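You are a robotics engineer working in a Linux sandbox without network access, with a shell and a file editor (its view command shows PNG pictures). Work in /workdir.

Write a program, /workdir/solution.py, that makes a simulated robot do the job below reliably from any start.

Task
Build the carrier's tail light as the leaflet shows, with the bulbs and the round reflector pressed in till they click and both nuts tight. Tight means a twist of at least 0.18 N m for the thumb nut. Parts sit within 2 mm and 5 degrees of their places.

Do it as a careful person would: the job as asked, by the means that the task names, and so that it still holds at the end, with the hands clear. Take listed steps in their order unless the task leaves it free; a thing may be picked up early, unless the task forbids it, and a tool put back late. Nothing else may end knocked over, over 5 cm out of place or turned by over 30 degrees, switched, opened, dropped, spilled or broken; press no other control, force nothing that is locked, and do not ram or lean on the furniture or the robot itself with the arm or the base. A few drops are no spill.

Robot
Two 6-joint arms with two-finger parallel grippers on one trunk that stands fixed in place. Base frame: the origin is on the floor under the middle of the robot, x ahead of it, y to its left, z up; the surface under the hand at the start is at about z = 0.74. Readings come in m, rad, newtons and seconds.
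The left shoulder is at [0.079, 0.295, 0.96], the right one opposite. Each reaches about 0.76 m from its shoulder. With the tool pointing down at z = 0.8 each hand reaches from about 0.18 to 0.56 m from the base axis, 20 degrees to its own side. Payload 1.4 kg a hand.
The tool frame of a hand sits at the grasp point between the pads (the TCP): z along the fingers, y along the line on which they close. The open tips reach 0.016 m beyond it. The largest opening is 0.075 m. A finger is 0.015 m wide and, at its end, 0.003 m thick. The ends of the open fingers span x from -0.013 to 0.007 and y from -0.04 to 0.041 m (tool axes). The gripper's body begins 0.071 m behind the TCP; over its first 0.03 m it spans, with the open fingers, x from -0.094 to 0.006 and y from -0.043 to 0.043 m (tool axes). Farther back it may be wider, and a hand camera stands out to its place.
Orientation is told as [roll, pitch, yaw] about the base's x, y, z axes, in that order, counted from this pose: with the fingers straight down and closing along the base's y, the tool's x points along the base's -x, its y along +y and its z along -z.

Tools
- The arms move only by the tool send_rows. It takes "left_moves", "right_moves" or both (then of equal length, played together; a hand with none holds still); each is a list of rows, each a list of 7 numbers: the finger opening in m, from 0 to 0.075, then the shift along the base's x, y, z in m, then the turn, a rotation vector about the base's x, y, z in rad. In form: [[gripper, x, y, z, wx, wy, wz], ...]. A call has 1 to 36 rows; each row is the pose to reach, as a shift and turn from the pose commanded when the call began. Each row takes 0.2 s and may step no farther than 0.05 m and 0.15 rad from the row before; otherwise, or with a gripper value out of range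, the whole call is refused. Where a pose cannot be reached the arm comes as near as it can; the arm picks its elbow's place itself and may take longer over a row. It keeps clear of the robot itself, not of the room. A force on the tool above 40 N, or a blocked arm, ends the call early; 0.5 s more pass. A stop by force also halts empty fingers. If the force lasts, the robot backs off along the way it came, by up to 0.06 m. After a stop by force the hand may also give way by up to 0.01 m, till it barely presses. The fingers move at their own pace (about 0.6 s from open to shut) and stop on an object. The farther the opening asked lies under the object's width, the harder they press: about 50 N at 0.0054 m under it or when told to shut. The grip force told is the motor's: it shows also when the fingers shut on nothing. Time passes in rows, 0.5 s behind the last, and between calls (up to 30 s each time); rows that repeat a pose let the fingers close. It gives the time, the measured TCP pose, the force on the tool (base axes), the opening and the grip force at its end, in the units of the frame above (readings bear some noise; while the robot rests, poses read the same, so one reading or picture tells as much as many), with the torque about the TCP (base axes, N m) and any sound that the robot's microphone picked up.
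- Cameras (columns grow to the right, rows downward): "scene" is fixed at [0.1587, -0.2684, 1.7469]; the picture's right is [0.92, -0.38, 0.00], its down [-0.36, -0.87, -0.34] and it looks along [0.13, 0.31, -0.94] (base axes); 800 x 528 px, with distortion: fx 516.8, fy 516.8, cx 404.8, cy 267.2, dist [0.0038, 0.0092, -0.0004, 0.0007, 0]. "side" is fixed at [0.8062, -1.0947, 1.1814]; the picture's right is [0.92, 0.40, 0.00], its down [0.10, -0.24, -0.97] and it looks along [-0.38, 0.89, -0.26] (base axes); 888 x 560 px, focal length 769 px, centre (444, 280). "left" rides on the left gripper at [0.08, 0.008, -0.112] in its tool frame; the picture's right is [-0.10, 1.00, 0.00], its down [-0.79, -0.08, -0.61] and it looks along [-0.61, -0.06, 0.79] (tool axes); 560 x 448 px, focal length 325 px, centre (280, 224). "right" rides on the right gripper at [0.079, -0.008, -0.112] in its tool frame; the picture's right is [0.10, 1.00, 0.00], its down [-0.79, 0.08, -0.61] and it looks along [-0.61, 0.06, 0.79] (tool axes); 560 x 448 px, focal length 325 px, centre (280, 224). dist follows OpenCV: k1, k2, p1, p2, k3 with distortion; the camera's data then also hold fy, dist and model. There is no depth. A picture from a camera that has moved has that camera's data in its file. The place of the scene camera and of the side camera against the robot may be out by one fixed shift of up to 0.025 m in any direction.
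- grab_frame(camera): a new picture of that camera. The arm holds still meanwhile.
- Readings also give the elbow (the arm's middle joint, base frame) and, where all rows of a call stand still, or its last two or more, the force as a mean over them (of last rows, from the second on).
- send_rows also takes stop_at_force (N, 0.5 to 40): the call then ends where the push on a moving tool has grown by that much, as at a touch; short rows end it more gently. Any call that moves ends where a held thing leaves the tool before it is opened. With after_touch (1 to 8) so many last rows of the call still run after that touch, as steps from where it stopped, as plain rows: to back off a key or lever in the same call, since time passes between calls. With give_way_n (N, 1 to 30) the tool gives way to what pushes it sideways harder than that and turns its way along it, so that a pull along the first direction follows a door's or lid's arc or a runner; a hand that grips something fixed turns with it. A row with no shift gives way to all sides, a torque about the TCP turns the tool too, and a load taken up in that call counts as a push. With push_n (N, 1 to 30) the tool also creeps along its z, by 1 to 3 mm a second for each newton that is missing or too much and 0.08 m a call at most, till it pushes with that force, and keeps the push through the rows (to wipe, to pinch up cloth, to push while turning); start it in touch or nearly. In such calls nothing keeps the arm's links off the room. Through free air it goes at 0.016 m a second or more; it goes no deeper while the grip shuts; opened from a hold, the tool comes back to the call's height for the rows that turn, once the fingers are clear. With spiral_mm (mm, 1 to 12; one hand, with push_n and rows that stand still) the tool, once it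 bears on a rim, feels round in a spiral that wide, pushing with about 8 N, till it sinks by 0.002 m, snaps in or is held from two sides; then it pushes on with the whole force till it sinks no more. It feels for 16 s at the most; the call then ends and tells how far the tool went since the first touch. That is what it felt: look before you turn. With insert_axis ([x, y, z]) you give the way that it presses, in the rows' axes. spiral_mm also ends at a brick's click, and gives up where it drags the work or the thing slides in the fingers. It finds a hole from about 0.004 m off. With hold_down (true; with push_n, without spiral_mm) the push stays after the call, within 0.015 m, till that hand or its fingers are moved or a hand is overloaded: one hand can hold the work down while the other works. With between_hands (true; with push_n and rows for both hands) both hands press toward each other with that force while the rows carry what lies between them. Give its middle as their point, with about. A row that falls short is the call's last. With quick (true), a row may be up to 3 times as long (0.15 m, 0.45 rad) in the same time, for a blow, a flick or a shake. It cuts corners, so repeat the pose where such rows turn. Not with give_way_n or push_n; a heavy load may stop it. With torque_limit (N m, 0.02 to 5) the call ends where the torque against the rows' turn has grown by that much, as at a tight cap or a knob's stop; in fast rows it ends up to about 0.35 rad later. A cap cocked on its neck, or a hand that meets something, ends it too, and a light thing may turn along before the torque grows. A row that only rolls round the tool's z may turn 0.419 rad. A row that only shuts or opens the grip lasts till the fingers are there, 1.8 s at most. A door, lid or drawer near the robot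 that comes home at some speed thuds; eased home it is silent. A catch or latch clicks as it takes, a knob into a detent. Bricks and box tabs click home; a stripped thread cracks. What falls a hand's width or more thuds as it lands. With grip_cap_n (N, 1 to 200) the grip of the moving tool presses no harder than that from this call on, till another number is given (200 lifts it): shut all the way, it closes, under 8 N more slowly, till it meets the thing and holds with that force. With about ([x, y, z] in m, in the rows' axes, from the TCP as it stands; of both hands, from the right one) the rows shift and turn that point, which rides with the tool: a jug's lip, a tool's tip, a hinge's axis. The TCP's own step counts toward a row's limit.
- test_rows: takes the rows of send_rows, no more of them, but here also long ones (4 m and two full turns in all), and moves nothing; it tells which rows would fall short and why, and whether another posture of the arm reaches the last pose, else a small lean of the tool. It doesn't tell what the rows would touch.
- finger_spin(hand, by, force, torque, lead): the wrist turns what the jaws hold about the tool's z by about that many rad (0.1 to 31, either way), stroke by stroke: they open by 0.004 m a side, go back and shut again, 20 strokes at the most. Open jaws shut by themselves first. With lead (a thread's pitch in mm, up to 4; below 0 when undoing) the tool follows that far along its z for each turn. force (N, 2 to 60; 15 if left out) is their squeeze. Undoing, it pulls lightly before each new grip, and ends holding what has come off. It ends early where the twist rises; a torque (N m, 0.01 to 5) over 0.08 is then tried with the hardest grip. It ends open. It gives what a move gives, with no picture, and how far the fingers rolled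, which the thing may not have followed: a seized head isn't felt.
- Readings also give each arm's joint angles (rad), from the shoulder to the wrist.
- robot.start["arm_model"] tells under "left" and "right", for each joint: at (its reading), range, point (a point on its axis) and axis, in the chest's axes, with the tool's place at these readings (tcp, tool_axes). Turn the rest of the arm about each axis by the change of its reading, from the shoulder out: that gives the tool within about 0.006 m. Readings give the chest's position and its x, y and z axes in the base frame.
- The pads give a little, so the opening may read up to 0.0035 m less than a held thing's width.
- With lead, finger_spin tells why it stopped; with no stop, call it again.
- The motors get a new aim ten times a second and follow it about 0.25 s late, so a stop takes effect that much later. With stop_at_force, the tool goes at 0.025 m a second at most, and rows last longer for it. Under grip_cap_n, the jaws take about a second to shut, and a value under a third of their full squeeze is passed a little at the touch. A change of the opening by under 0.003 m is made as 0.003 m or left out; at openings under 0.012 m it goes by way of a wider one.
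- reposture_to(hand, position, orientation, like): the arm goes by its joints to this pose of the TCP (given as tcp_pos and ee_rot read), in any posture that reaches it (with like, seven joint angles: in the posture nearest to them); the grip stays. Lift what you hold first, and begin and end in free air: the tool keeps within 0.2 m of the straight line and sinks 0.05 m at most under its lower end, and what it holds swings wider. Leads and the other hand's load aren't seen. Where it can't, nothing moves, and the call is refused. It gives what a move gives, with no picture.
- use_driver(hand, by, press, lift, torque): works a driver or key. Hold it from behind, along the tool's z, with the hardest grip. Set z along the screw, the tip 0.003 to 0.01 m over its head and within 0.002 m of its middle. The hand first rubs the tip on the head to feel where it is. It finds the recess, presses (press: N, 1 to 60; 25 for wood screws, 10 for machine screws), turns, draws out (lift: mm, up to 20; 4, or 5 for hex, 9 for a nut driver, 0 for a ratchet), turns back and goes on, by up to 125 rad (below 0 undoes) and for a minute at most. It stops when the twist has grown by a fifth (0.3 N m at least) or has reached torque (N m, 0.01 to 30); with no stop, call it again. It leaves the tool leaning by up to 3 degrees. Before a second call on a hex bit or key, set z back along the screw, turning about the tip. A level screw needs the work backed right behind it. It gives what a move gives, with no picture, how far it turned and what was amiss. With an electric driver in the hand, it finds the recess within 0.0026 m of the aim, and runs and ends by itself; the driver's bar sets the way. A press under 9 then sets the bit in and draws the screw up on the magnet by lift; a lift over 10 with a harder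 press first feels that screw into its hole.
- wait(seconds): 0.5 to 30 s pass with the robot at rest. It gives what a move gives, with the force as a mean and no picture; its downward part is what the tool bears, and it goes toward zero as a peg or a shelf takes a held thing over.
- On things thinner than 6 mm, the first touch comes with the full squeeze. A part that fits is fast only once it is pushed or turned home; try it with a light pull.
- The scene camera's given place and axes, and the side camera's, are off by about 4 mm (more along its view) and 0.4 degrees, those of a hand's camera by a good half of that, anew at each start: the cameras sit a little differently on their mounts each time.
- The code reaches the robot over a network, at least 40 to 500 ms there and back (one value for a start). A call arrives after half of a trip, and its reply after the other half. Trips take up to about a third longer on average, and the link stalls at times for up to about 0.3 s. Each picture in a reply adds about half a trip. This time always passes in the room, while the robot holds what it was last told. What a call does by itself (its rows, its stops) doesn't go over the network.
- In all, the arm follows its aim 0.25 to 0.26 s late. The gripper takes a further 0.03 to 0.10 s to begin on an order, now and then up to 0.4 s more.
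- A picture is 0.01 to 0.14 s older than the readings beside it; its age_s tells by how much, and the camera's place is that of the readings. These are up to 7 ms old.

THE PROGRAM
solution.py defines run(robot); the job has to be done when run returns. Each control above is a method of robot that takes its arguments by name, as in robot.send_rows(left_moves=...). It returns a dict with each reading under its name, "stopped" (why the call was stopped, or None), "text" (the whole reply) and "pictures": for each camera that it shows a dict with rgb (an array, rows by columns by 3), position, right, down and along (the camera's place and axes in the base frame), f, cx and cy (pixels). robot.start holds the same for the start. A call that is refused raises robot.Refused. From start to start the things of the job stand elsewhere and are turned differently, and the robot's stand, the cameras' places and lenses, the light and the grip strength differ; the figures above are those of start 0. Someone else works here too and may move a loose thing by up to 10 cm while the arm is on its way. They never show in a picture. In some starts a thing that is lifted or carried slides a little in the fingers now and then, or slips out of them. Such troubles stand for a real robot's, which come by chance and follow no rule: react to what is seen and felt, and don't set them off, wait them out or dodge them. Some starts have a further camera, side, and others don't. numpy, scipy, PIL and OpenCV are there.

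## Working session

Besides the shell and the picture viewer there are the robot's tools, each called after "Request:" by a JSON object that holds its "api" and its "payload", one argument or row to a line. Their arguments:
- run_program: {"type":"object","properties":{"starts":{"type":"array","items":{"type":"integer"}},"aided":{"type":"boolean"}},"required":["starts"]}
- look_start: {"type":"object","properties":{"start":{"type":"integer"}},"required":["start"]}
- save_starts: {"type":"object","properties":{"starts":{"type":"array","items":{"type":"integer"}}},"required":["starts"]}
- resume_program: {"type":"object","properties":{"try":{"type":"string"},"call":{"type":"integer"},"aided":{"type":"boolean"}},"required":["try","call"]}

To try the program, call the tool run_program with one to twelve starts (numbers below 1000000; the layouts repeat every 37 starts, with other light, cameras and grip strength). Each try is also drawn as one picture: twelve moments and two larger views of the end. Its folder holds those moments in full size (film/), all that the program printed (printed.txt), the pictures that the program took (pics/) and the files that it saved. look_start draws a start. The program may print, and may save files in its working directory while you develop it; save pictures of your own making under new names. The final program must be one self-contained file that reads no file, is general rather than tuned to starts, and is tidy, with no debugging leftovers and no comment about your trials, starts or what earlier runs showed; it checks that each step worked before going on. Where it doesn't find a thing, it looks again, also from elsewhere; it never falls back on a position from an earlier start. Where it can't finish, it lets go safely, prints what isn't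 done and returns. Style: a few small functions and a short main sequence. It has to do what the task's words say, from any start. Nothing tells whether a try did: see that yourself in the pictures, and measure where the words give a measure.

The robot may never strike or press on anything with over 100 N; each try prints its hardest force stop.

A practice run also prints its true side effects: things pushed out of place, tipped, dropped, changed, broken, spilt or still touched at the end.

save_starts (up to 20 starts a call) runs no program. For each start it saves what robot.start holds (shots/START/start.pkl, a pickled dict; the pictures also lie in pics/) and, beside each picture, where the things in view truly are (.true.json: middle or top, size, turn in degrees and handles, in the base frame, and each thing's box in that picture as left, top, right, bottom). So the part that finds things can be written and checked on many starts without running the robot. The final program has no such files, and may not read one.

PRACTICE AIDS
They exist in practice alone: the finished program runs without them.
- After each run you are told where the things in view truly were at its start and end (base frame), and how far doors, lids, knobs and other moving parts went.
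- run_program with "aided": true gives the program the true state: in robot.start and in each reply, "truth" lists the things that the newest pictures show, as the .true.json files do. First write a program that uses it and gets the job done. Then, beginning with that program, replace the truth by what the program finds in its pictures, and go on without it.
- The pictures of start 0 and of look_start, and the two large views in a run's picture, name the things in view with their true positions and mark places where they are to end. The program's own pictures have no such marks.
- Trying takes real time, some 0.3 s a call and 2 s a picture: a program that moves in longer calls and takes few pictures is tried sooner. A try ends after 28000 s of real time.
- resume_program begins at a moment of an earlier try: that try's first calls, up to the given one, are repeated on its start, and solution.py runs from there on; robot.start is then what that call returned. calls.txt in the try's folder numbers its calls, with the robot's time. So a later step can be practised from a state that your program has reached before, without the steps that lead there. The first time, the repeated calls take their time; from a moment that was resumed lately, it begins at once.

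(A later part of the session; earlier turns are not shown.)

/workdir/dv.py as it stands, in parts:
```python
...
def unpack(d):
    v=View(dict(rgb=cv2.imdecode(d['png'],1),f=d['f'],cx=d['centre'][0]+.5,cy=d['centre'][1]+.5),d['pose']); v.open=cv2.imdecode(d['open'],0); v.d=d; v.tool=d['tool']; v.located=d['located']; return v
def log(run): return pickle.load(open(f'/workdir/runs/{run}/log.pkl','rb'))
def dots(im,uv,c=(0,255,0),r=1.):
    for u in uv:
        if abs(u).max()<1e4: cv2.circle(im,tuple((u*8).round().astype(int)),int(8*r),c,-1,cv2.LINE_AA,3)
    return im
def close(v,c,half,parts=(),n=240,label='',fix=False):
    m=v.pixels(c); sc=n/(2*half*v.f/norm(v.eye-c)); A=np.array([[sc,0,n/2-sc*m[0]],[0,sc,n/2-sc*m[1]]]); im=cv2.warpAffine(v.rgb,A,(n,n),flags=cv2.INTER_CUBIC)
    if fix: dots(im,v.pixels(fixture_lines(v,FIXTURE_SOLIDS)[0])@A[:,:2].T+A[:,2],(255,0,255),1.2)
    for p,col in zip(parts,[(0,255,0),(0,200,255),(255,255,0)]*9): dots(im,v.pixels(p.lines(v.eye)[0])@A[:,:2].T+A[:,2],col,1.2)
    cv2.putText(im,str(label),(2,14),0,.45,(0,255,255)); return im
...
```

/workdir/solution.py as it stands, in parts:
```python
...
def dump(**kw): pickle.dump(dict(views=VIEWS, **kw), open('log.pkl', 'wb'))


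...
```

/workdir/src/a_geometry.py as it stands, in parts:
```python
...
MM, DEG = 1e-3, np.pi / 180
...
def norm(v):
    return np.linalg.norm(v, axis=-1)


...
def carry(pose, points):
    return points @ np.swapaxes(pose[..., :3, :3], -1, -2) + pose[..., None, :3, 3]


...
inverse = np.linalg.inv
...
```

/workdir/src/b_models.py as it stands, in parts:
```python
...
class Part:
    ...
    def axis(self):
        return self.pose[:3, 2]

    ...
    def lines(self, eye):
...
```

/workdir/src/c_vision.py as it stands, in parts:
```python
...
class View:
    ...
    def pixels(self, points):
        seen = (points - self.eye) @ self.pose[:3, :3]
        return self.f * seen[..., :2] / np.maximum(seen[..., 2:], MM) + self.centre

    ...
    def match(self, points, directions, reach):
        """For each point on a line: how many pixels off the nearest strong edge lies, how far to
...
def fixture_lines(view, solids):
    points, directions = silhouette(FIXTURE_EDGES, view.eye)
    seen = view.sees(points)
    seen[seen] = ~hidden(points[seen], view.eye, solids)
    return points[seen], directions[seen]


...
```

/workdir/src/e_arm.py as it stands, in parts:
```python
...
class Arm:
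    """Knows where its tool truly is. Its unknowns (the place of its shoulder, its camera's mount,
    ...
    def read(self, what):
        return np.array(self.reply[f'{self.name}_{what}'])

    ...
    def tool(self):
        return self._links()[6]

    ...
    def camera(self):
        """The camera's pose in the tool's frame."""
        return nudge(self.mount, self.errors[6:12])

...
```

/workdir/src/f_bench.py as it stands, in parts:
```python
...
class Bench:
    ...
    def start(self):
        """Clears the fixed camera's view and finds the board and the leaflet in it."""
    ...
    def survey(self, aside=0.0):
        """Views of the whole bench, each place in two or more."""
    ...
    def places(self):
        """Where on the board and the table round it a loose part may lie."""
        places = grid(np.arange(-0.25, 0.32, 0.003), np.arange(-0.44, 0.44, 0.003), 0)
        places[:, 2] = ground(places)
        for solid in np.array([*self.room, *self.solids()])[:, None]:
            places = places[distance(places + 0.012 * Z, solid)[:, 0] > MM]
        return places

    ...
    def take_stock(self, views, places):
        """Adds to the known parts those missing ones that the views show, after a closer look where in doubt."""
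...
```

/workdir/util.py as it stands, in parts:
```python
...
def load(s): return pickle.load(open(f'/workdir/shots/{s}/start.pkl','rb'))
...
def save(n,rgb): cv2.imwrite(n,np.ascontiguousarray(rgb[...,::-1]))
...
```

```bash
cd /workdir && cat src/e_arm.py src/f_bench.py src/g_planning.py
```

```text
from d_finding import *


# ------------------------------------------------------------------ one arm, calibrated as it goes

WIDE = 0.075
# How the true joint angles differ from their readings: joint, cause, expected size and its spread (mrad).
JOINT_ERRORS = [(1, 'zero', 3, 4), (2, 'zero', 1.5, 3), (3, 'zero', 0, 45), (4, 'zero', 0, 35), (5, 'zero', 0, 45),
                (1, 'load', 1.0, 0.3), (2, 'load', 1.4, 0.4), (3, 'load', 5.7, 1.5), (4, 'load', 0.6, 0.4),
                (3, 'slack', 2.3, 0.8), (4, 'slack', 2.8, 0.8), (3, 'angle', -0.8, 1), (4, 'angle', -2.3, 1),
                (0, 'way', -1.9, 0.5), (4, 'way', -1, 0.4), *((joint, 'here', 0, 1.2) for joint in range(6))]
FIRST_DOUBT = np.diag(np.r_[18, 18, 6, 6, 8, 15, 2.5, 2.5, 3, 3, 3, 3, [error[3] for error in JOINT_ERRORS]] * MM) ** 2
JOINT_NOISE = np.array([0.9, 0.6, 0.6, 0.7, 0.7, 0.7]) * MM
FRICTION = np.array([3.0, 6.0, 6.0, 3.5, 2.5, 3.0]) * MM


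class Arm:
    """Knows where its tool truly is. Its unknowns (the place of its shoulder, its camera's mount,
    the errors of its joints) are learnt from each picture of the board by a Kalman filter."""

    def __init__(self, robot, name):
        self.robot, self.name, self.side = robot, name, SIDES[name]
        self.base = np.eye(4)
        self.reply, self.opening = robot.start, WIDE
        self.mount = inverse(self.reading()) @ camera_pose(robot.start['pictures'][name])
        self.errors = np.r_[0, 0, 0, 0, -20, 0, np.zeros(6), [error[2] for error in JOINT_ERRORS]] * MM
        self.doubt = FIRST_DOUBT
        self.q, self.lag, self.way = joints(self.reading(), self.side), np.zeros(6), np.zeros(6)

    def read(self, what):
        return np.array(self.reply[f'{self.name}_{what}'])

    def reading(self):
        roll, pitch, yaw = self.read('ee_rot')
        return shift(self.read('tcp_pos')) @ turn(Z, yaw) @ turn(Y, pitch) @ turn(X, roll) @ DOWN

    def _causes(self, q):
        """How much each of the joint errors turns each joint."""
        poses = links(q, self.side)
        places, axes = poses[:6, :3, 3], np.einsum('kij,kj->ki', poses[:6, :3, :3], JOINT_AXES)
        masses = [(1, 1.0, places[1:3].mean(0)), (2, 0.8, places[2:4].mean(0)), (3, 0.4, places[4]),
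                  (5, 0.8, carry(poses[6], np.array([-0.044, 0, -0.11]))[0])]
        load = sum(dot(np.cross(at - places, -9.8 * kg * Z), axes) * (np.arange(6) <= link) for link, kg, at in masses)
        causes = dict(zero=np.ones(6), here=np.ones(6), load=load, slack=np.tanh(10 * load), angle=q, way=self.way)
        return np.array([np.eye(6)[joint] * causes[cause][joint] for joint, cause, _, _ in JOINT_ERRORS]).T

    def _stand(self):
        shoulder = shift(SHOULDER * [1, self.side, 1])
        return nudge(self.base @ shoulder, self.errors[:6]) @ inverse(shoulder)

    def _links(self):
        return self._stand() @ links(self.q + self._causes(self.q) @ self.errors[12:], self.side)

    def tool(self):
        return self._links()[6]

    def predict(self, path):
        """Where the tool truly is at these joint readings."""
        error = self._causes(path[-1]) @ self.errors[12:]
        return self._stand() @ np.array([links(q + error, self.side)[6] for q in path])

    def camera(self):
        """The camera's pose in the tool's frame."""
        return nudge(self.mount, self.errors[6:12])

    def solve(self, tools):
        """The joint readings at which the tool has these poses; for many at once, to a degree or so."""
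        true = joints(inverse(self._stand()) @ tools, self.side)
        q = true - self._causes(self.q) @ self.errors[12:]
        if q.ndim == 1:
            q = true - self._causes(q) @ self.errors[12:]
        q[..., 2] *= true[..., 2] > 0
        return q

    def look(self, solids, held=None):
        """A picture with its camera's true pose; view.located tells whether the board confirmed it."""
        poses = self._links()
        tool, prior = poses[6], poses[6] @ self.camera()
        view = View(self.robot.grab_frame(camera=self.name)['pictures'][self.name], prior)
        width = self.read('grip_width')
        for points in (finger_points(width, 1), finger_points(width, -1), BODY_POINTS + 10 * MM * Z):
            view.blot(view.open, carry(tool, points), 5)
        past_hand = view.open.copy()
        if held:
            view.blot(view.open, held.at(tool @ held.pose).lines(view.eye)[0], 5)

        def spins(axes, about):
            return np.c_[np.cross(axes, view.eye - about), axes].T

        by_joint = spins(np.einsum('kij,kj->ki', poses[:6, :3, :3], JOINT_AXES), poses[:6, :3, 3])
        by_mount = np.kron(np.eye(2), tool[:3, :3])
        effect = np.c_[np.eye(6)[:, :3], spins(np.eye(3), poses[0, :3, 3]), by_mount, by_joint @ self._causes(self.q)]
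        noise = (by_joint * JOINT_NOISE ** 2) @ by_joint.T + doubt_of(0.3, 0.05)
        for known in (self.doubt, self.doubt + 0.15 * FIRST_DOUBT):
            doubt = effect @ known @ effect.T + noise
            spread = locate_camera(view, doubt, solids)
            view.located = spread is not None
            if view.located:
                gain = known @ effect.T @ inverse(doubt)
                self.errors = self.errors + gain @ between(prior, view.pose)
                self.doubt = known - gain @ (doubt - spread) @ gain.T
                break
        view.open, view.tool = past_hand, view.pose @ inverse(self.camera())
        return view

    def note(self, reply, aim=None):
        """Takes in the readings after a call that aimed the joints at aim."""
        self.reply, before = reply, self.q
        self.q = joints(self.reading(), self.side)
        self.way = np.clip(self.way + (self.q - before) / (3 * MM), -1, 1)
        kept = np.r_[np.ones(len(self.errors) - 6), np.full(6, np.exp(-abs(self.q - before).max() / 0.3))]
        self.errors, self.doubt = kept * self.errors, np.outer(kept, kept) * self.doubt + (1 - kept ** 2) * FIRST_DOUBT
        self.lag = np.zeros(6) if aim is None or reply['stopped'] else np.clip(aim - self.q, -FRICTION, FRICTION)
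        return reply

    def send(self, path, **options):
        """Plays the joint angles in path as rows; the last reply of the robot."""
        for first in range(0, len(path), 36):
            part, now = path[first:first + 36], links(self.q + self.lag, self.side)[6]
            rows = [[self.opening, *map(float, between(now, links(q, self.side)[6]))] for q in part]
            reply = self.note(self.robot.send_rows(**{f'{self.name}_moves': rows}, **options), part[-1])
            if reply['stopped'] or options:
                return reply
            for _ in range(4):
                before = self.q
                if abs(part[-1] - before).max() > 0.025:
                    self.note(self.robot.wait(seconds=0.5), part[-1])
                if abs(self.q - before).max() < 0.004:
                    break
        return reply

    def route(self, stops, pace=1.0):
        """Joint angles, a row apart, from here through the stops, a little past the last against friction."""
        stops = np.array([self.q + self.lag, *stops])
        last = stops[-1] - (stops[-2] if len(stops) > 2 else self.q)
        stops[-1] += FRICTION * np.tanh(last / (1.5 * MM))
        dense = np.vstack([np.linspace(a, b, 12, endpoint=False) for a, b in zip(stops, stops[1:])] + [stops[-1]])
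        tools = [links(q, self.side)[6] for q in dense]
        steps = np.array([between(a, b) for a, b in zip(tools, tools[1:])])
        sizes = [norm(steps[:, :3]) / 0.042, norm(steps[:, 3:]) / 0.13, abs(np.diff(dense, axis=0)).max(1) / 0.14]
        rows = np.r_[0, np.cumsum(np.max(sizes, 0) / pace + 1e-9)]
        marks = np.linspace(0, rows[-1], int(rows[-1]) + 2)[1:]
        return np.array([np.interp(marks, rows, joint) for joint in dense.T]).T

    def move(self, *tools, pace=1.0, **options):
        return self.send(self.route([self.solve(tool) for tool in tools], pace), **options)

    def miss(self, tool, point=0 * Z):
        """How far a point of the hand is from where it is with the tool at that pose."""
        return (carry(self.tool(), point) - carry(tool, point))[0]

    def settle(self, tool, point=0 * Z, within=0.7 * MM):
        """Works off what friction and sag have left of the way to this pose."""
        for _ in range(5):
            if norm(self.miss(tool, point)) < within or self.move(tool)['stopped']:
                break

    def grip(self, opening, rows=3, **options):
        self.opening = float(np.clip(opening, 0, WIDE))
        self.send([self.q + self.lag] * rows, **options)
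        return float(self.read('grip_width'))
from e_arm import *


# ------------------------------------------------------------------ the bench: what stands where, and moving about it

class Trouble(Exception):
    """A step did not go as meant."""


SURE = {'lens': 0.45, 'reflector': 0.45, 'nut': 0.27, 'bulb': 0.36, 'cup': 0.25}


class Bench:
    def __init__(self, robot):
        self.robot = robot
        self.arms = [Arm(robot, name) for name in SIDES]
        self.arm = self.held = None
        self.parts, self.room = [], list(FURNITURE)

    def start(self):
        """Clears the fixed camera's view and finds the board and the leaflet in it."""
        for arm in self.arms:
            arm.send(arm.route([self.home(arm)]))
        scene = self.robot.grab_frame(camera='scene')['pictures']['scene']
        base = find_board(scene)
        for arm in self.arms:
            arm.base = base
        view = View(scene, base @ camera_pose(scene))
        locate_camera(view, doubt_of(5, 0.5), FIXTURE_SOLIDS)
        leaflet = find_flat('leaflet', [view], np.arange(0.12, 0.34, 0.004), np.arange(-0.16, 0.16, 0.004), 0.746,
                            np.arange(-24, 25, 1.5))
        self.room += [leaflet.solid(), [*base[:2, 3], 0.165, 0.42, np.arctan2(*base[1::-1, 0]), 0, 0.875, 0]]
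        self.parts = [Part('bezel', shift([0.097, 0, 0.759]))]

    def home(self, arm):
        return joints(shift([0.26, 0.47 * arm.side, 0.99]) @ turn(Z, 0.5 * arm.side) @ DOWN, arm.side)

    def solids(self, without=None):
        return np.array([*FIXTURE_SOLIDS, *(part.solid() for part in self.parts if part is not without)])

    def clearance(self, tools, balls, without=None):
        """For each tool pose, the least distance (up to 4 cm) from the balls that ride with it to anything else."""
        points = carry(tools, balls[:, :3])
        gaps = np.full(points.shape[:-1], 0.04, np.float32)
        for solid in np.array([*self.room, *self.solids(without)])[:, None]:
            near = points[..., 2] - balls[:, 3] < solid[0, 6] + solid[0, 2] * solid[0, 7] + 0.04
            gaps[near] = np.minimum(gaps[near], distance(points[near], solid)[:, 0] - (near * balls[:, 3])[near])
        return gaps.min(-1)

    def balls(self, arm):
        return np.vstack([hand_balls(max(arm.opening, arm.read('grip_width')))] + [part.balls() for part in [self.held] if part])

    def use(self, arm):
        """Makes this the arm at work, once the other is out of its way."""
        if self.arm not in (arm, None):
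            self.travel(self.arm.predict([self.home(self.arm)])[0])
        self.arm = arm

    def travel(self, goal):
        """Takes the tool to goal through free air, over whatever is in the way."""
        arm, balls = self.arm, self.balls(self.arm)
        here, options = arm.tool(), []
        need = min(22 * MM, self.clearance(np.array([here, goal]), balls).min() - MM)

        def raised(tool, height):
            inward = unit((carry(arm.base, SHOULDER * [1, arm.side, 1])[0] - tool[:3, 3]) * [1, 1, 0])
            rise = max(height - tool[2, 3], 0)
            tools = shift(rise * (Z + np.outer([0, 0.3, 0.6, 1, 1.5], inward))) @ tool
            usable = (joint_room(arm.solve(tools)) > 0) & (self.clearance(tools, balls) >= need)
            return [tools[usable.argmax()]] if rise and usable.any() else []

        for height in (0, 0.84, 0.87, 0.91, 0.96, 1.02):
            stops = [arm.solve(tool) for tool in (*raised(here, height), *raised(goal, height), goal)]
            path = np.vstack([np.linspace(a, b, 14) for a, b in zip([arm.q, *stops], stops)])
            options.append((self.clearance(arm.predict(path), balls).min(), stops))
            if options[-1][0] >= need:
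                break
        if arm.send(arm.route(max(options, key=lambda option: option[0])[1]))['stopped']:
            raise Trouble(f'the {arm.name} arm met something on its way')

    def look(self):
        return self.arm.look(self.solids(), self.held)

    def look_at(self, point, away, arms=None, unlike=()):
        """A view of the point from about that far, as steep as an arm can get it, and not from where
        the views in unlike were taken."""
        leans = itertools.product(np.arange(-180, 180, 15), (-30, -15, 0, 15, 30, 45), (-20, 0, 20))
        attitudes = np.array([turn(Z, a * DEG) @ turn(Y, -b * DEG) @ turn(X, c * DEG) @ DOWN for a, b, c in leans])
        options = []
        for arm, extra in itertools.product(arms or self.arms, (0, 0.04)):
            aim = carry(arm.camera(), (away + extra) * Z - 0.75 * (away + extra - 0.2) * Y)[0]
            tools = shift(point) @ attitudes @ shift(-aim)
            q, sight = arm.solve(tools), unit((tools @ arm.camera())[:, :3, 3] - point)
            cost = angle(sight, Z) + 0.2 * abs(q - arm.q).max(1) + 0.1 * abs(q[:, 5]) + 0.25 * (arm is not self.arm)
            for view in unlike:
                cost += 3 * np.maximum(0.55 - angle(sight, unit(view.eye - point)), 0)
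            usable = np.flatnonzero((joint_room(q) > 0.06) & (q[:, 2] > 0.4))
            usable = usable[self.clearance(tools[usable], self.balls(arm)) > 20 * MM]
            options += [(cost[k] + 8 * extra, arm, tools[k]) for k in usable]
        if not options:
            return None
        _, arm, tool = min(options, key=lambda option: option[0])
        self.use(arm)
        self.travel(tool)
        return self.look()

    def survey(self, aside=0.0):
        """Views of the whole bench, each place in two or more."""
        views = []
        for arm in self.arms:
            places = [(-0.06, 0.1), (-0.18, 0.1), (-0.18, 0.31), (-0.06, 0.33), (0.06, 0.31), (0.18, 0.29),
                      (0.18, 0.1), (0.06, 0.1), (-0.06, 0.1)]
            views += [self.look_at(np.array([x + aside, (y - aside) * arm.side, BOARD]), 0.33, [arm]) for x, y in places][1:]
        return [view for view in views if view and view.located]

    def places(self):
        """Where on the board and the table round it a loose part may lie."""
        places = grid(np.arange(-0.25, 0.32, 0.003), np.arange(-0.44, 0.44, 0.003), 0)
        places[:, 2] = ground(places)
        for solid in np.array([*self.room, *self.solids()])[:, None]:
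            places = places[distance(places + 0.012 * Z, solid)[:, 0] > MM]
        return places

    def examine(self, part):
        """The part as two close views show it, which is None if it isn't there; and those views."""
        views = []
        for _ in range(2):
            views += filter(None, [self.look_at(part.middle, 0.2, views and [self.arm], views)])
        score, seen = identify(part.kind, part.colour, part.middle, views, self.solids(part))
        return seen if score > SURE[part.kind] else None, views

    def take_stock(self, views, places):
        """Adds to the known parts those missing ones that the views show, after a closer look where in doubt."""
        for (kind, colour), (count, _) in KIT.items():
            def missing():
                return count - sum((part.kind, part.colour) == (kind, colour) for part in self.parts)
            if not missing():
                continue
            for score, part in search(kind, colour, places, views, self.parts, 3 * missing() + 4):
                if missing() and score < SURE[kind] + 0.1:
                    part = self.examine(part)[0]
                if missing() and part and distance(part.middle, self.solids()[len(FIXTURE_SOLIDS):]).min() > 4 * MM:
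                    self.parts.append(part)
from f_bench import *


# ------------------------------------------------------------------ choosing how to hold a part, and with which arm

# Where the fingers take each kind: the height along its axis and its width there.
WAISTS = {'cup': (18.5, 36.2), 'bulb': (24, 18.6), 'lens': (38, 45.4), 'nut': (13.5, 24.4), 'reflector': (12.5, 40),
          'bezel': (4.5, 58)}
# The tilts (degrees) at which a part may be set down to be taken anew; from under 30 it falls upright.
SET_DOWN = {'cup': (0, 15, 72), 'bulb': (90,), 'lens': (0, 93), 'nut': (0, 14, 90), 'reflector': (0, 25)}
HOVER, GAP = 30 * MM, 6 * MM
LEANS, DEPTHS = (np.ravel(values) for values in np.meshgrid(np.arange(-180, 180, 7.5) * DEG, np.array([12, 9.5, 7]) * MM))


def width_of(part):
    return WAISTS[part.kind][1] * MM


def holds(kind):
    """The poses of the part in the hand, for each lean of the hand against its axis and each depth of grip."""
    return shift(np.outer(DEPTHS, Z) - MM * X) @ DOWN @ turn(Y, LEANS) @ shift(-WAISTS[kind][0] * MM * Z)


def stances(part, hold):
    """The poses of the tool all round the part, with the part so in the hand."""
    spins = np.arange(0, 360, 180 if part.kind == 'bezel' else 10) * DEG
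    pose = part.pose if part.kind == 'bezel' else frame(part.pose[:3, 3], part.axis, Z + 0.1 * X)
    return pose @ turn(Z, spins) @ inverse(hold)[..., None, :, :]


def efforts(bench, part, hold, without, gap=GAP):
    """How awkward each stance at the part is for each arm; infinite where it can't be had."""
    tools = stances(part, hold)
    costs = []
    for arm in bench.arms:
        q, above = arm.solve(tools), arm.solve(shift(HOVER * Z) @ tools)
        room, bend = np.minimum(joint_room(q), joint_room(above)), np.minimum(q[..., 2], above[..., 2])
        cost = 0.5 * ramp(room, 0.15, 0.02) + ramp(bend, 0.7, 0.2) ** 2 + 0.05 * abs(q[..., 5]) + 0.2 * q[..., 4] ** 2
        costs.append(np.where((room > 0.02) & (bend > 0.22) & (tools[..., 2, 2] < -0.45), cost, np.inf))
    gaps, usable = np.zeros(tools.shape[:-2]), np.isfinite(costs).any(0)
    balls = hand_balls(width_of(part) + 2 * gap)
    balls[:, 3] += 0.06 * norm(balls[:, :3] - 10 * MM * Z)
    gaps[usable] = bench.clearance(tools[usable], balls, without)
    return np.array(costs) + np.where(gaps > 0.5 * MM, 1.5 * ramp(gaps, 7 * MM, 0) ** 2, np.inf)


@dataclass
class Plan:
    cost: float
    arm: Arm
    hold: np.ndarray
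    tool: np.ndarray
    goal: Part


def best_plan(bench, part, picking, goal, placing):
    """The cheapest way to take the part to the goal with one grip, given the efforts at both ends."""
    total = picking.min(2) + placing.min(2) + 40 * (DEPTHS - DEPTHS.min())
    total += goal.seated * LEANS ** 2 * (12 if part.kind == 'nut' else 2.5)
    side, k = np.unravel_index(total.argmin(), total.shape)
    hold = holds(part.kind)[k]
    return Plan(total[side, k], bench.arms[side], hold, stances(part, hold)[picking[side, k].argmin()], goal)


def free_spots(bench, part, count=6):
    """Roomy, level places on the board, well apart."""
    places = grid(np.arange(-0.16, 0.115, 0.01), np.arange(-0.3, 0.301, 0.01), BOARD)
    room, spots = distance(places + 0.5 * MM * Z, np.array([*bench.room[1:], *bench.solids(part)[1:]])).min(1), []
    merit = np.where(room > max(part.shape.radius, 0.018) + 6 * MM, np.minimum(room, 0.06) - 0.03 * norm(places[:, :2]), 0)
    while len(spots) < count and merit.max() > 0:
        spots.append(places[merit.argmax()])
        merit[norm(places - spots[-1]) < 0.09] = 0
    return spots


def plan(bench, part, seat):
    """How to take the part to its seat or, if that is awkward, to a place from where it goes better."""
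    hold = holds(part.kind)
    picking, seating = efforts(bench, part, hold, part), efforts(bench, seat, hold, part, 4 * MM)
    plans = [best_plan(bench, part, picking, seat, seating)]
    for spot in free_spots(bench, part) if plans[0].cost > 2.5 else []:
        for tilt in np.array(SET_DOWN.get(part.kind, ())) * DEG:
            for heading in np.arange(0, 360, 45 if tilt else 360) * DEG:
                stop = resting(part.kind, spot, tilt, heading)
                placing = efforts(bench, stop, hold, part)
                if not tilt or tilt > 30 * DEG or part.kind == 'reflector':
                    onward = min(best_plan(bench, stop, placing, seat, seating).cost, 8 + tilt)
                plans.append(best_plan(bench, part, picking, stop, placing))
                plans[-1].cost += 1 + onward + 2 * tilt * (tilt < 30 * DEG)
    return min(plans, key=lambda option: option.cost)
```

```bash
cd /workdir && cat build.py dev/*.py dv.py py snap.sh; ls runs; ls runs/008_start0 runs/008* | head -40; cat tmp/r1.py
```

```text
"""build.py [extra.py ...]: joins src/*.py (and extras, for practice runs) into solution.py"""
import sys,glob,re
files=sorted(glob.glob('/workdir/src/[a-z]_*.py'))+sys.argv[1:]
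out=[re.sub(r'^from [a-z]_\w+ import \*\n+','',open(f).read(),flags=re.M).rstrip('\n') for f in files]
open('/workdir/solution.py','w').write('\n\n\n'.join(out)+'\n')
def run(robot):
    b = Bench(robot); pairs = []
    try:
        b.start()
        V = b.survey()
        T = b.robot.grab_frame(camera='scene')
        places = grid(np.arange(-.24,.31,.003),np.arange(-.43,.43,.003),BOARD)
        places = places[distance(places+.012*Z,np.array([*FURNITURE,*b.solids()])).min(1)>.001]; places[:,2]=ground(places)
        for (kind, colour), (n, _) in KIT.items():
            if kind in ('lens', 'nut', 'reflector'): b.parts += [p for _, p in search(kind, colour, places, V, b.parts, 2*n+2)[:n]]
        tr = {(t['name'], tuple(t['centre'])): t for t in T['truth'] + robot.start['truth']}.values()
        o = np.array([t['centre'] for t in tr if t['name'] == 'lens bezel'][0]) * [1,1,0] - [.097,0,0]
        for t in tr:
            k = t['name'].split()[-1]
            if k in ('cup', 'bulb') and all(norm(np.array(t['centre']) - o - p.middle) > .005 for p in b.parts): b.parts.append(Part(k, shift(np.array(t['centre']) - o - SHAPES[k].height / 2 * Z)))
        for p in sorted(b.parts[2:], key=lambda p: -p.middle[1]):
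            if p.kind == 'lens' and p.colour == 'red' and abs(p.middle[1]) < .3: continue
            v1 = b.look_at(p.middle, .2); v2 = v1 and b.look_at(p.middle, .2, [b.arm], [v1])
            pairs.append((p.kind, p.colour, p.middle, [v.number for v in (v1, v2) if v]))
        print(sum(v['located'] for v in VIEWS), len(VIEWS), [len(p[3]) for p in pairs if len(p[3]) < 2], robot.wait(seconds=.5)['clock'])
    finally:
        dump(base=b.arms[0].base, pairs=pairs, parts=[(p.kind, p.pose, p.colour) for p in b.parts], scene=T['pictures']['scene'])
import pickle, time, traceback
np.set_printoptions(precision=1, suppress=True, linewidth=200)
VIEWS = []
_look = Arm.look
def look_logged(self, solids, held=None):
    prior = self.tool() @ self.camera()
    v = _look(self, solids, held)
    v.number = len(VIEWS)
    VIEWS.append(dict(png=cv2.imencode('.png', v.rgb)[1], open=cv2.imencode('.png', v.open)[1], f=v.f, centre=v.centre, pose=v.pose, tool=v.tool, located=v.located, arm=self.name, q=self.q, errors=self.errors, width=float(self.read('grip_width')), held=held and (held.kind, held.pose), prior=prior, clock=self.reply['clock']))
    return v
Arm.look = look_logged
def dump(**kw): pickle.dump(dict(views=VIEWS, **kw), open('log.pkl', 'wb'))
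def run(robot):
    b = Bench(robot)
    try:
        b.start()
        b.parts.append(Part('bezel', shift([0.097, 0, 0.759])))
        V = b.survey()
        b.use(b.arms[0])
        scene = robot.grab_frame(camera='scene')
        print(len(V), 'views', time.process_time(), [round(norm(between(v['prior'], v['pose'])[:3]) * 1e3, 1) if v['located'] else None for v in VIEWS])
    finally:
        dump(base=b.arms[0].base, scene={k: v for k, v in scene['pictures']['scene'].items()}, truth=scene.get('truth'))
"""offline helpers for logs written by dev/log.py"""
import sys,glob,pickle,time; sys.path[:0]=['/workdir/src']
from util import save,truth,load
from util import grid as sheet
import importlib,os
for f in sorted(glob.glob('/workdir/src/[a-z]_*.py')): globals().update(vars(importlib.import_module(os.path.basename(f)[:-3])))
__name__='dv'
np.set_printoptions(precision=1,suppress=True,linewidth=200)
def unpack(d):
    v=View(dict(rgb=cv2.imdecode(d['png'],1),f=d['f'],cx=d['centre'][0]+.5,cy=d['centre'][1]+.5),d['pose']); v.open=cv2.imdecode(d['open'],0); v.d=d; v.tool=d['tool']; v.located=d['located']; return v
def log(run): return pickle.load(open(f'/workdir/runs/{run}/log.pkl','rb'))
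def dots(im,uv,c=(0,255,0),r=1.):
    for u in uv:
        if abs(u).max()<1e4: cv2.circle(im,tuple((u*8).round().astype(int)),int(8*r),c,-1,cv2.LINE_AA,3)
    return im
def close(v,c,half,parts=(),n=240,label='',fix=False):
    m=v.pixels(c); sc=n/(2*half*v.f/norm(v.eye-c)); A=np.array([[sc,0,n/2-sc*m[0]],[0,sc,n/2-sc*m[1]]]); im=cv2.warpAffine(v.rgb,A,(n,n),flags=cv2.INTER_CUBIC)
    if fix: dots(im,v.pixels(fixture_lines(v,FIXTURE_SOLIDS)[0])@A[:,:2].T+A[:,2],(255,0,255),1.2)
    for p,col in zip(parts,[(0,255,0),(0,200,255),(255,255,0)]*9): dots(im,v.pixels(p.lines(v.eye)[0])@A[:,:2].T+A[:,2],col,1.2)
    cv2.putText(im,str(label),(2,14),0,.45,(0,255,255)); return im
RUNS={0:'006_start0',**{s:f'007_start{s}' for s in (1,6,13,19,20,26,27,29,33,34,36)}}
def survey_views(s):
    D=log(RUNS[s])['views']; bad={19:(5,6,7),6:(15,)}.get(s,())
    return [unpack(d) for k,d in enumerate(D) if d['located'] and k not in (0,9)+bad]
def true_parts(s):
    T=truth(s%37); o=np.array([t['centre'] for t in T if t['name']=='lens bezel'][0])*[1,1,0]-[.097,0,0]
    return [dict(t,kind=t['name'].split()[-1],at=np.array(t['centre'])-o) for t in T]
def mosaic(V,z=.757,res=.001):
    xs=np.arange(.33,-.27,-res); ys=np.arange(.45,-.45,-res)
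    P=np.stack(np.meshgrid(xs,ys,[z],indexing='ij'),-1)[:,:,0]
    best=np.full(P.shape[:2],-9.); M=np.zeros(P.shape,np.uint8)
    for v in V:
        uv=v.pixels(P).astype(np.float32); ok=v.sample(v.open,uv)>0
        sc=np.where(ok,unit(v.eye-P)[...,2],-9); im=cv2.remap(v.rgb,uv,None,cv2.INTER_LINEAR)
        M[sc>best]=im[sc>best]; best=np.maximum(best,sc)
    return M
def close_cases(starts=(37,38,50,56,66,71,73)):
    for s in starts:
        L=log(f'008_start{s}'); T=true_parts(s); P=[Part(*p) for p in L['parts']]
        for kind,colour,mid,nums in L['pairs']:
            V=[unpack(L['views'][k]) for k in nums]
            if len(V)<2: continue
            t=min([t for t in T if t['kind']==kind] or [None],key=lambda t:t and norm(t['at']-mid))
            colour=colour or {'cup':'chrome','bulb':'white'}[kind]
            yield s,kind,colour,mid,V,np.array([*FIXTURE_SOLIDS,*[p.solid() for p in P if norm(p.middle-mid)>.001]]),t
#!/bin/bash
PYTHONPATH=/workdir:$PYTHONPATH OMP_NUM_THREADS=1 OPENBLAS_NUM_THREADS=1 exec python3 "$@"
#!/bin/bash
mkdir -p /workdir/snaps/$1 && cp -r /workdir/src /workdir/dev /workdir/solution.py /workdir/snaps/$1/
003_start0
004_start0
004_start33
004_start36
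005_start0
006_start0
007_start1
007_start13
007_start19
007_start20
007_start26
007_start27
007_start29
007_start33
007_start34
007_start36
007_start6
008_start37
008_start38
008_start50
008_start56
008_start66
008_start70
008_start71
008_start73
runs/008_start37:
calls.txt
film
film.png
log.pkl
pics
printed.txt
solution.py

runs/008_start38:
calls.txt
film
film.png
log.pkl
pics
printed.txt
solution.py

runs/008_start50:
calls.txt
film
film.png
log.pkl
pics
printed.txt
solution.py

runs/008_start56:
calls.txt
film
film.png
log.pkl
pics
printed.txt
solution.py

runs/008_start66:
calls.txt
film
film.png
from dv import *
class Fake:
    def __init__(s,n): s.start=load(n%37)
def fake_bench(s):
    L=log(RUNS[s]); b=Bench(Fake(s)); P=[Part(*p) for p in pickle.load(open(f'tmp/parts{s}.pkl','rb'))]; base=L['base']
    for a in b.arms:
        a.base=base; e=[v['errors'] for v in L['views'] if v['arm']==a.name][-1]; a.errors[:len(e)]=e
    b.room+=[P[1].solid(),[*base[:2, 3], 0.165, 0.42, np.arctan2(*base[1::-1, 0]), 0, 0.875, 0]]; T=true_parts(s)
    b.parts=[p for p in P if p.kind in('bezel','nut','reflector') or p.kind!='leaflet' and min(norm(t['at']-p.middle) for t in T if t['kind']==p.kind)<.005]
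    return b
def lean(h): return np.arctan2(h[0,2],-h[2,2])/DEG
SEATS=[('cup',0,y,.7675) for y in SOCKETS]+[('bulb',0,y,.775) for y in SOCKETS]+[('lens',0,y,.7626) for y in SOCKETS]+[('bezel',0,0,.7655)]+[('nut',0,y,.783) for y in STUDS]+[('reflector',TAB_X,0,.7555)]
if sys.argv[0].endswith('r1.py'):
  for s in map(int,sys.argv[1:]):
    b=fake_bench(s); o=''; t=time.time()
    for kind,*at in SEATS:
        seat=Part(kind,shift(at),seated=True); c=[p for p in b.parts if p.kind==kind and not p.seated]
        if not c: continue
        p=min(c,key=lambda p:norm(p.middle-seat.middle)); o+=' '+kind[:2]+'%d:'%(angle(p.axis,Z)/DEG)
        for k in range(4):
            pl=plan(b,p,seat); o+='%s%d(%.1f)'%(pl.arm.name[0],lean(pl.hold),pl.cost)
            if not np.isfinite(pl.cost): b.parts.remove(p); break
            p.pose=pl.goal.pose
            if pl.goal.seated: p.seated=True; p.pose=shift(-.011*Z*(kind=='bulb'))@p.pose; break
            if p.axis[2]>.9 and kind!='reflector': p.pose=resting(kind,p.middle*[1,1,0]+BOARD*Z,0,0).pose
    print(s,'%.0fs'%(time.time()-t),o)ls: cannot access 'runs/008_start0': No such file or directory
```

```bash
cd /workdir && cat util.py; ls shots/0 shots/0/pics; cat shots/0/pics/*scene*.true.json | head -c 2500; cat runs/008_start37/calls.txt | head -20; cat runs/008_start37/printed.txt
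```

```text
import pickle,json,cv2,numpy as np
def load(s): return pickle.load(open(f'/workdir/shots/{s}/start.pkl','rb'))
def truth(s):
    out={}
    import glob
    for f in glob.glob(f'/workdir/shots/{s}/pics/*.true.json'):
        for t in json.load(open(f))['things']:
            out[(t['name'],tuple(t['centre']))]=t
    return list(out.values())
def save(n,rgb): cv2.imwrite(n,np.ascontiguousarray(rgb[...,::-1]))
def grid(ims,nc):
    h=max(i.shape[0] for i in ims); w=max(i.shape[1] for i in ims)
    nr=(len(ims)+nc-1)//nc
    G=np.zeros((nr*h,nc*w,3),np.uint8)
    for k,i in enumerate(ims):
        if i.ndim==2: i=np.dstack([i]*3)
        G[k//nc*h:k//nc*h+i.shape[0],k%nc*w:k%nc*w+i.shape[1]]=i
    return G
def proj(p,P):
    P=np.asarray(P,float); d=P-np.asarray(p['position'])
    x=d@np.asarray(p['right']); y=d@np.asarray(p['down']); z=d@np.asarray(p['along'])
    x=x/z; y=y/z
    if 'dist' in p:
        k1,k2,p1,p2,k3=p['dist']; r2=x*x+y*y; g=1+k1*r2+k2*r2*r2+k3*r2**3
        x,y=x*g+2*p1*x*y+p2*(r2+2*x*x), y*g+p1*(r2+2*y*y)+2*p2*x*y
    return np.stack([p['f']*x+p['cx'],p.get('fy',p['f'])*y+p['cy']],-1)
def ortho(p,x0,x1,y0,y1,z,res):
    X,Y=np.meshgrid(np.arange(x1,x0,-res),np.arange(y1,y0,-res),indexing='ij')
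    uv=proj(p,np.stack([X,Y,0*X+z],-1)).astype(np.float32)
    return cv2.remap(p['rgb'],uv[...,0],uv[...,1],cv2.INTER_CUBIC)
shots/0:
pics
start.pkl

shots/0/pics:
000_left.json
000_left.png
000_left.true.json
000_right.json
000_right.png
000_right.true.json
000_scene.json
000_scene.png
000_scene.true.json
000_side.json
000_side.png
000_side.true.json
{"time_s": 0.0, "things": [{"name": "reflector cup", "centre": [0.463, 0.322, 0.76], "size": [0.038, 0.036, 0.022], "yaw": -90.0, "tilt": 0, "foot_top_z": [0.749, 0.771], "box": [423, 133, 430, 140]}, {"name": "orange lens", "centre": [0.221, 0.174, 0.773], "size": [0.053, 0.05, 0.048], "yaw": 143.0, "tilt": 0, "foot_top_z": [0.749, 0.797], "box": [340, 221, 366, 252]}, {"name": "reflector cup", "centre": [0.52, 0.297, 0.756], "size": [0.038, 0.036, 0.022], "yaw": 88.0, "tilt": 26, "foot_top_z": [0.738, 0.774], "box": [451, 135, 469, 153]}, {"name": "red lens", "centre": [0.223, 0.051, 0.773], "size": [0.053, 0.05, 0.048], "yaw": 91.0, "tilt": 0, "foot_top_z": [0.749, 0.797], "box": [363, 274, 390, 305]}, {"name": "reflector cup", "centre": [0.391, 0.322, 0.76], "size": [0.038, 0.036, 0.022], "yaw": -90.0, "tilt": 0, "foot_top_z": [0.749, 0.771], "box": [393, 144, 407, 163]}, {"name": "red lens", "centre": [0.254, -0.33, 0.769], "size": [0.053, 0.05, 0.048], "yaw": -54.0, "tilt": 13, "foot_top_z": [0.738, 0.8], "box": [457, 456, 491, 492]}, {"name": "reflector cup", "centre": [0.31, 0.257, 0.76], "size": [0.038, 0.036, 0.022], "yaw": 57.0, "tilt": 0, "foot_top_z": [0.749, 0.771], "box": [369, 181, 387, 199]}, {"name": "white lens", "centre": [0.206, -0.108, 0.773], "size": [0.053, 0.05, 0.048], "yaw": 121.0, "tilt": 0, "foot_top_z": [0.749, 0.797], "box": [386, 352, 414, 383]}, {"name": "reflector cup", "centre": [0.305, 0.37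, 0.757], "size": [0.038, 0.036, 0.022], "yaw": -161.0, "tilt": 69, "foot_top_z": [0.729, 0.785], "box": [348, 143, 366, 158]}, {"name": "red lens", "centre": [0.211, 0.37, 0.769], "size": [0.053, 0.05, 0.048], "yaw": 144.0, "tilt": 13, "foot_top_z": [0.737, 0.8], "box": [303, 147, 330, 179]}, {"name": "lens bezel", "centre": [0.47, 0.02, 0.763], "size": [0.366, 0.058, 0.009], "yaw": -90.0, "tilt": 0, "foot_top_z": [0.759, 0.768], "box": [446, 180, 550, 345]}, {"name": "push-fit bulb", "centre": [0.4, -0.206, 0.767], "size": [0.019, 0.019, 0.036], "yaw": -90.0, "tilt": 0, "foot_top_z": [0.749, 0.785], "box": [511, 369, 523, 381]}, {"name": "push-fit bulb", "centre": [0.4, -0.248, 0.767], "size": [0.019, 0.019, 0.036], "yaw": -90.0, "tilt": 0, "foot_top_z": [0.749, 0.785], "box": [522, 391, 534, 402]}, {"name": "push-fit bulb", "centre": [0.541, -0.251, 0.749], "size": [0.019, 0.019, 0.036], "yaw": 123.0, "tilt": 90, "foot_top_z": [0.74, 0.759], "box": [582, 361, 602, 378]}, {"name": "push-fit bulb", "centre": [0.198, -0.198, 0.758], "s1 2.0 s send_rows
2 4.9 s send_rows
3 5.0 s grab_frame
4 10.2 s send_rows
5 10.3 s grab_frame
6 12.7 s send_rows
7 12.8 s grab_frame
8 14.9 s send_rows
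9 15.0 s grab_frame
10 17.0 s send_rows
11 17.1 s grab_frame
12 19.2 s send_rows
13 19.4 s grab_frame
14 21.3 s send_rows
15 21.4 s grab_frame
16 23.2 s send_rows
17 24.3 s wait
18 24.4 s grab_frame
19 26.4 s send_rows
20 26.5 s grab_frame
41 41 [0, 1, 0, 0, 0] 120.4
```

View /workdir/start0/pics/000_side.png

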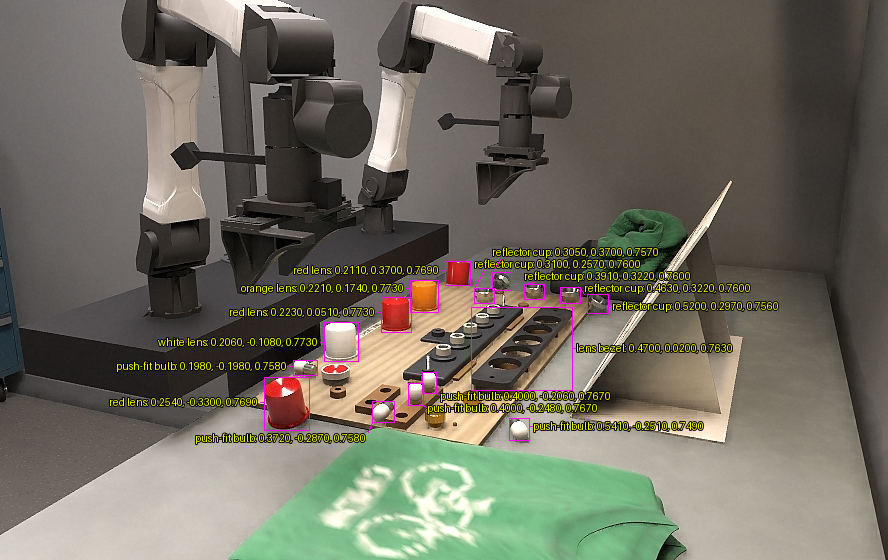

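View /workdir/start0/pics/000_right.png

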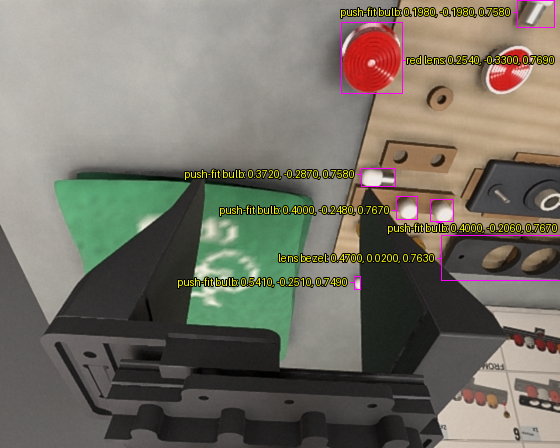

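```bash
cd /workdir && ./snap.sh ctx3_start && cat > dev/log.py <<'E'
import os, pickle, re, time, traceback, sys
np.set_printoptions(precision=1, suppress=True, linewidth=200)
os.makedirs('views', exist_ok=True); os.makedirs('ck', exist_ok=True)
TRACE = open('trace.txt', 'w', buffering=1)
CALLS = [0]; TRUTH = [None]
def tr(*a): print(*a, file=TRACE)
def mm(v): return '[' + ' '.join('%.1f' % (1e3 * x) for x in v) + ']'
def ps(p): return '%s%s ax(%.1f %.1f)' % (p.kind, mm(p.pose[:3, 3]), *np.arcsin(p.axis[:2]) / DEG)
class Counted:
    def __init__(s, robot): s.r, s.start, s.Refused, s.bench = robot, robot.start, robot.Refused, None
    def __getattr__(s, name):
        def call(**kw):
            reply = getattr(s.r, name)(**kw); CALLS[0] += 1
            if reply.get('truth'): TRUTH[0] = reply['truth']
            if name != 'grab_frame' and 'clock' in reply:
                h = kw.get('hand') or ('left' if 'left_moves' in kw else 'right' if 'right_moves' in kw else s.bench.arm.name if s.bench and s.bench.arm else 'right')
                rows = kw.get(h + '_moves', [])
                opts = {k: (np.round(v, 2).tolist() if k != 'hand' else v) for k, v in kw.items() if not k.endswith('_moves')}
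                extra = [l for l in reply['text'].split('\n') if not re.match(r'(clock|left_|right_|chest|truth)', l)]
                tr(' #%d %.0fs %s %s n%d %s %s tcp%s F%s w%.1f/%.0f' % (CALLS[0], reply['clock'], name[:6], h[0], len(rows), mm(rows[-1][1:4]) if rows else '', opts or '', mm(reply[h + '_tcp_pos']), np.array(reply[h + '_contact_force']), 1e3 * reply[h + '_grip_width'], reply[h + '_gripper_force']), ' | '.join(extra)[:400])
            return reply
        return call
_look = Arm.look
def look_logged(self, solids, held=None):
    prior = self.tool() @ self.camera()
    v = _look(self, solids, held)
    v.number = CALLS[0]
    pickle.dump(dict(png=cv2.imencode('.jpg', v.rgb, [1, 97])[1], open=cv2.imencode('.png', v.open)[1], f=v.f, centre=v.centre, pose=v.pose, tool=v.tool, located=v.located, arm=self.name, q=self.q, errors=self.errors, width=float(self.read('grip_width')), held=held and (held.kind, held.pose), prior=prior, clock=self.reply['clock'], truth=TRUTH[0], solids=solids,
        parts=[(p.kind, p.pose, p.colour, p.seated) for p in self.robot.bench.parts]), open('views/%d.pkl' % v.number, 'wb'))
    tr(' #%d look %s' % (v.number, self.name[0]), 'ok' if v.located else 'UNLOCATED', 'tool', mm(v.tool[:3, 3]), 'corr', mm((v.tool - prior @ inverse(self.camera()))[:3, 3]), 'n', len(getattr(v, 'found', ())), '%.2f' % np.mean(getattr(v, 'found', 0)))
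    return v
Arm.look = look_logged
class Keep(pickle.Pickler):
    def persistent_id(s, o): return 'robot' if isinstance(o, Counted) else None
def checkpoint(bench, label='', **extra):
    Keep(open('ck/%d.pkl' % CALLS[0], 'wb')).dump((CALLS[0], plain(bench), extra)); tr('CHECKPOINT', CALLS[0], label, 'cpu %.0f' % time.process_time())
def plain(b):
    P = lambda p: p and (p.kind, p.pose, p.colour, p.seated)
    arms = [{k: v for k, v in vars(a).items() if k != 'robot'} for a in b.arms]
    for a in arms: a['reply'] = {k: v for k, v in a['reply'].items() if k != 'pictures'}
    return dict(arms=arms, arm=b.arm and b.arms.index(b.arm), held=P(b.held), parts=[P(p) for p in b.parts], room=b.room)
def open_bench(robot, resume=None):
    robot = Counted(robot)
    if not resume:
        robot.bench = Bench(robot); return robot.bench
    CALLS[0], d, extra = pickle.load(open(resume, 'rb'))
    b = robot.bench = Bench.__new__(Bench); b.robot = robot; b.arms = []
    for a in d['arms']:
        arm = Arm.__new__(Arm); vars(arm).update(a, robot=robot); b.arms.append(arm)
    b.arm = None if d['arm'] is None else b.arms[d['arm']]
    b.held = d['held'] and Part(*d['held']); b.parts = [Part(*p) for p in d['parts']]; b.room = d['room']; b.extra = extra
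    return b
def true_near(b, point):
    o = b.origin if hasattr(b, 'origin') else np.r_[np.round(-b.arms[0].base[:2, 3], 2), 0]
    T = [dict(t, at=np.array(t['centre']) - o) for t in TRUTH[0] or []]
    return ['%s%s t%d z%s' % (t['name'].split()[-1], mm(t['at']), t['tilt'], t['foot_top_z']) for t in T if norm(t['at'] - point) < .035]
E
cat > dev/e1.py <<'E'
def run(robot):
    b = open_bench(robot)
    b.start()
    V = b.survey()
    b.take_stock(V, b.places())
    for p in b.parts: tr(ps(p), p.colour)
    checkpoint(b, 'stock')
    print(len(b.parts), CALLS, time.process_time())
E
./py build.py dev/log.py dev/e1.py
cat >> dv.py <<'E'
def rundir(r): return sorted(glob.glob(f'/workdir/runs/{int(r):03d}_*'))[0] if str(r).isdigit() else sorted(glob.glob(f'/workdir/runs/*{r}'))[-1]
def view(r,n):
    v=unpack(pickle.load(open(f'{rundir(r)}/views/{n}.pkl','rb'))); v.parts=[Part(*p) for p in v.d['parts']]; v.held=v.d['held'] and Part(v.d['held'][0],v.tool@v.d['held'][1]); v.solids=v.d['solids']; return v
E
cat > show.py <<'E'
"""show.py RUN [-r] [-hHALF_MM] [-nPX] [-cCOLS] N... : zoom round the TCP (or whole with -h0), models overlaid unless -r"""
from dv import *
a=sys.argv[2:]; o={x[1]:x[2:] for x in a if x[0]=='-'}; half=float(o.get('h',50))*MM; n=int(o.get('n',330)); ims=[]
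for k in [x for x in a if x[0]!='-']:
    v=view(sys.argv[1],k); P=[] if 'r' in o else [p for p in [v.held] if p]+v.parts
    c=np.array(eval(o['p']))*MM if 'p' in o else carry(v.tool,float(o.get('z',20))*MM*Z)[0]
    if half: ims.append(close(v,c,half,P,n,k,'r' not in o))
    else:
        im=v.rgb.copy()
        for p in P: dots(im,v.pixels(p.lines(v.eye)[0]))
        if 'r' not in o: dots(im,v.pixels(fixture_lines(v,v.solids)[0]),(255,0,255))
        cv2.putText(im,k,(2,14),0,.45,(0,255,255)); ims.append(im)
save('/workdir/tmp/show.png',sheet(ims,min(len(ims),int(o.get('c',4 if half else 2)))))
E
```

```text
(no output)
```

Request:
{"api": "run_program", "payload": {
  "starts": [0],
  "aided": true
}}

```text
start 0: the program ran to its end; ended at 88 s after 52 calls; force stops 0; side effects: none; picture: runs/009_start0/film.png
truly, at the start (base frame, m): reflector cup middle [0.463, 0.322, 0.76], turned -90.0 degrees; orange lens middle [0.221, 0.174, 0.773], turned 143.0 degrees; reflector cup middle [0.52, 0.297, 0.756], turned 88.0 degrees; red lens middle [0.223, 0.051, 0.773], turned 91.0 degrees; reflector cup middle [0.391, 0.322, 0.76], turned -90.0 degrees; red lens middle [0.254, -0.33, 0.769], turned -54.0 degrees; reflector cup middle [0.31, 0.257, 0.76], turned 57.0 degrees; white lens middle [0.206, -0.108, 0.773], turned 121.0 degrees; reflector cup middle [0.305, 0.37, 0.757], turned -161.0 degrees; red lens middle [0.211, 0.37, 0.769], turned 144.0 degrees; lens bezel middle [0.47, 0.02, 0.763], turned -90.0 degrees; push-fit bulb middle [0.4, -0.206, 0.767], turned -90.0 degrees; push-fit bulb middle [0.4, -0.248, 0.767], turned -90.0 degrees; push-fit bulb middle [0.541, -0.251, 0.749], turned 123.0 degrees; push-fit bulb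 middle [0.198, -0.198, 0.758], turned -6.0 degrees; push-fit bulb middle [0.372, -0.287, 0.758], turned 87.0 degrees
truly, at the end (base frame, m): reflector cup middle [0.463, 0.322, 0.76], turned -90.0 degrees; orange lens middle [0.221, 0.174, 0.773], turned 143.0 degrees; reflector cup middle [0.52, 0.297, 0.756], turned 88.0 degrees; red lens middle [0.223, 0.051, 0.773], turned 91.0 degrees; reflector cup middle [0.391, 0.322, 0.76], turned -90.0 degrees; red lens middle [0.254, -0.33, 0.769], turned -54.0 degrees; reflector cup middle [0.31, 0.257, 0.76], turned 57.0 degrees; white lens middle [0.206, -0.108, 0.773], turned 121.0 degrees; reflector cup middle [0.305, 0.37, 0.757], turned -161.0 degrees; red lens middle [0.211, 0.37, 0.769], turned 144.0 degrees; lens bezel middle [0.47, 0.02, 0.763], turned -90.0 degrees; push-fit bulb middle [0.4, -0.206, 0.767], turned -90.0 degrees; push-fit bulb middle [0.4, -0.248, 0.767], turned -90.0 degrees; push-fit bulb middle [0.541, -0.251, 0.749], turned 123.0 degrees; push-fit bulb middle [0.198, -0.198, 0.758], turned -6.0 degrees; push-fit bulb middle [0.372, -0.287, 0.758], turned 87.0 degrees
19 [52] 17.915993162
```

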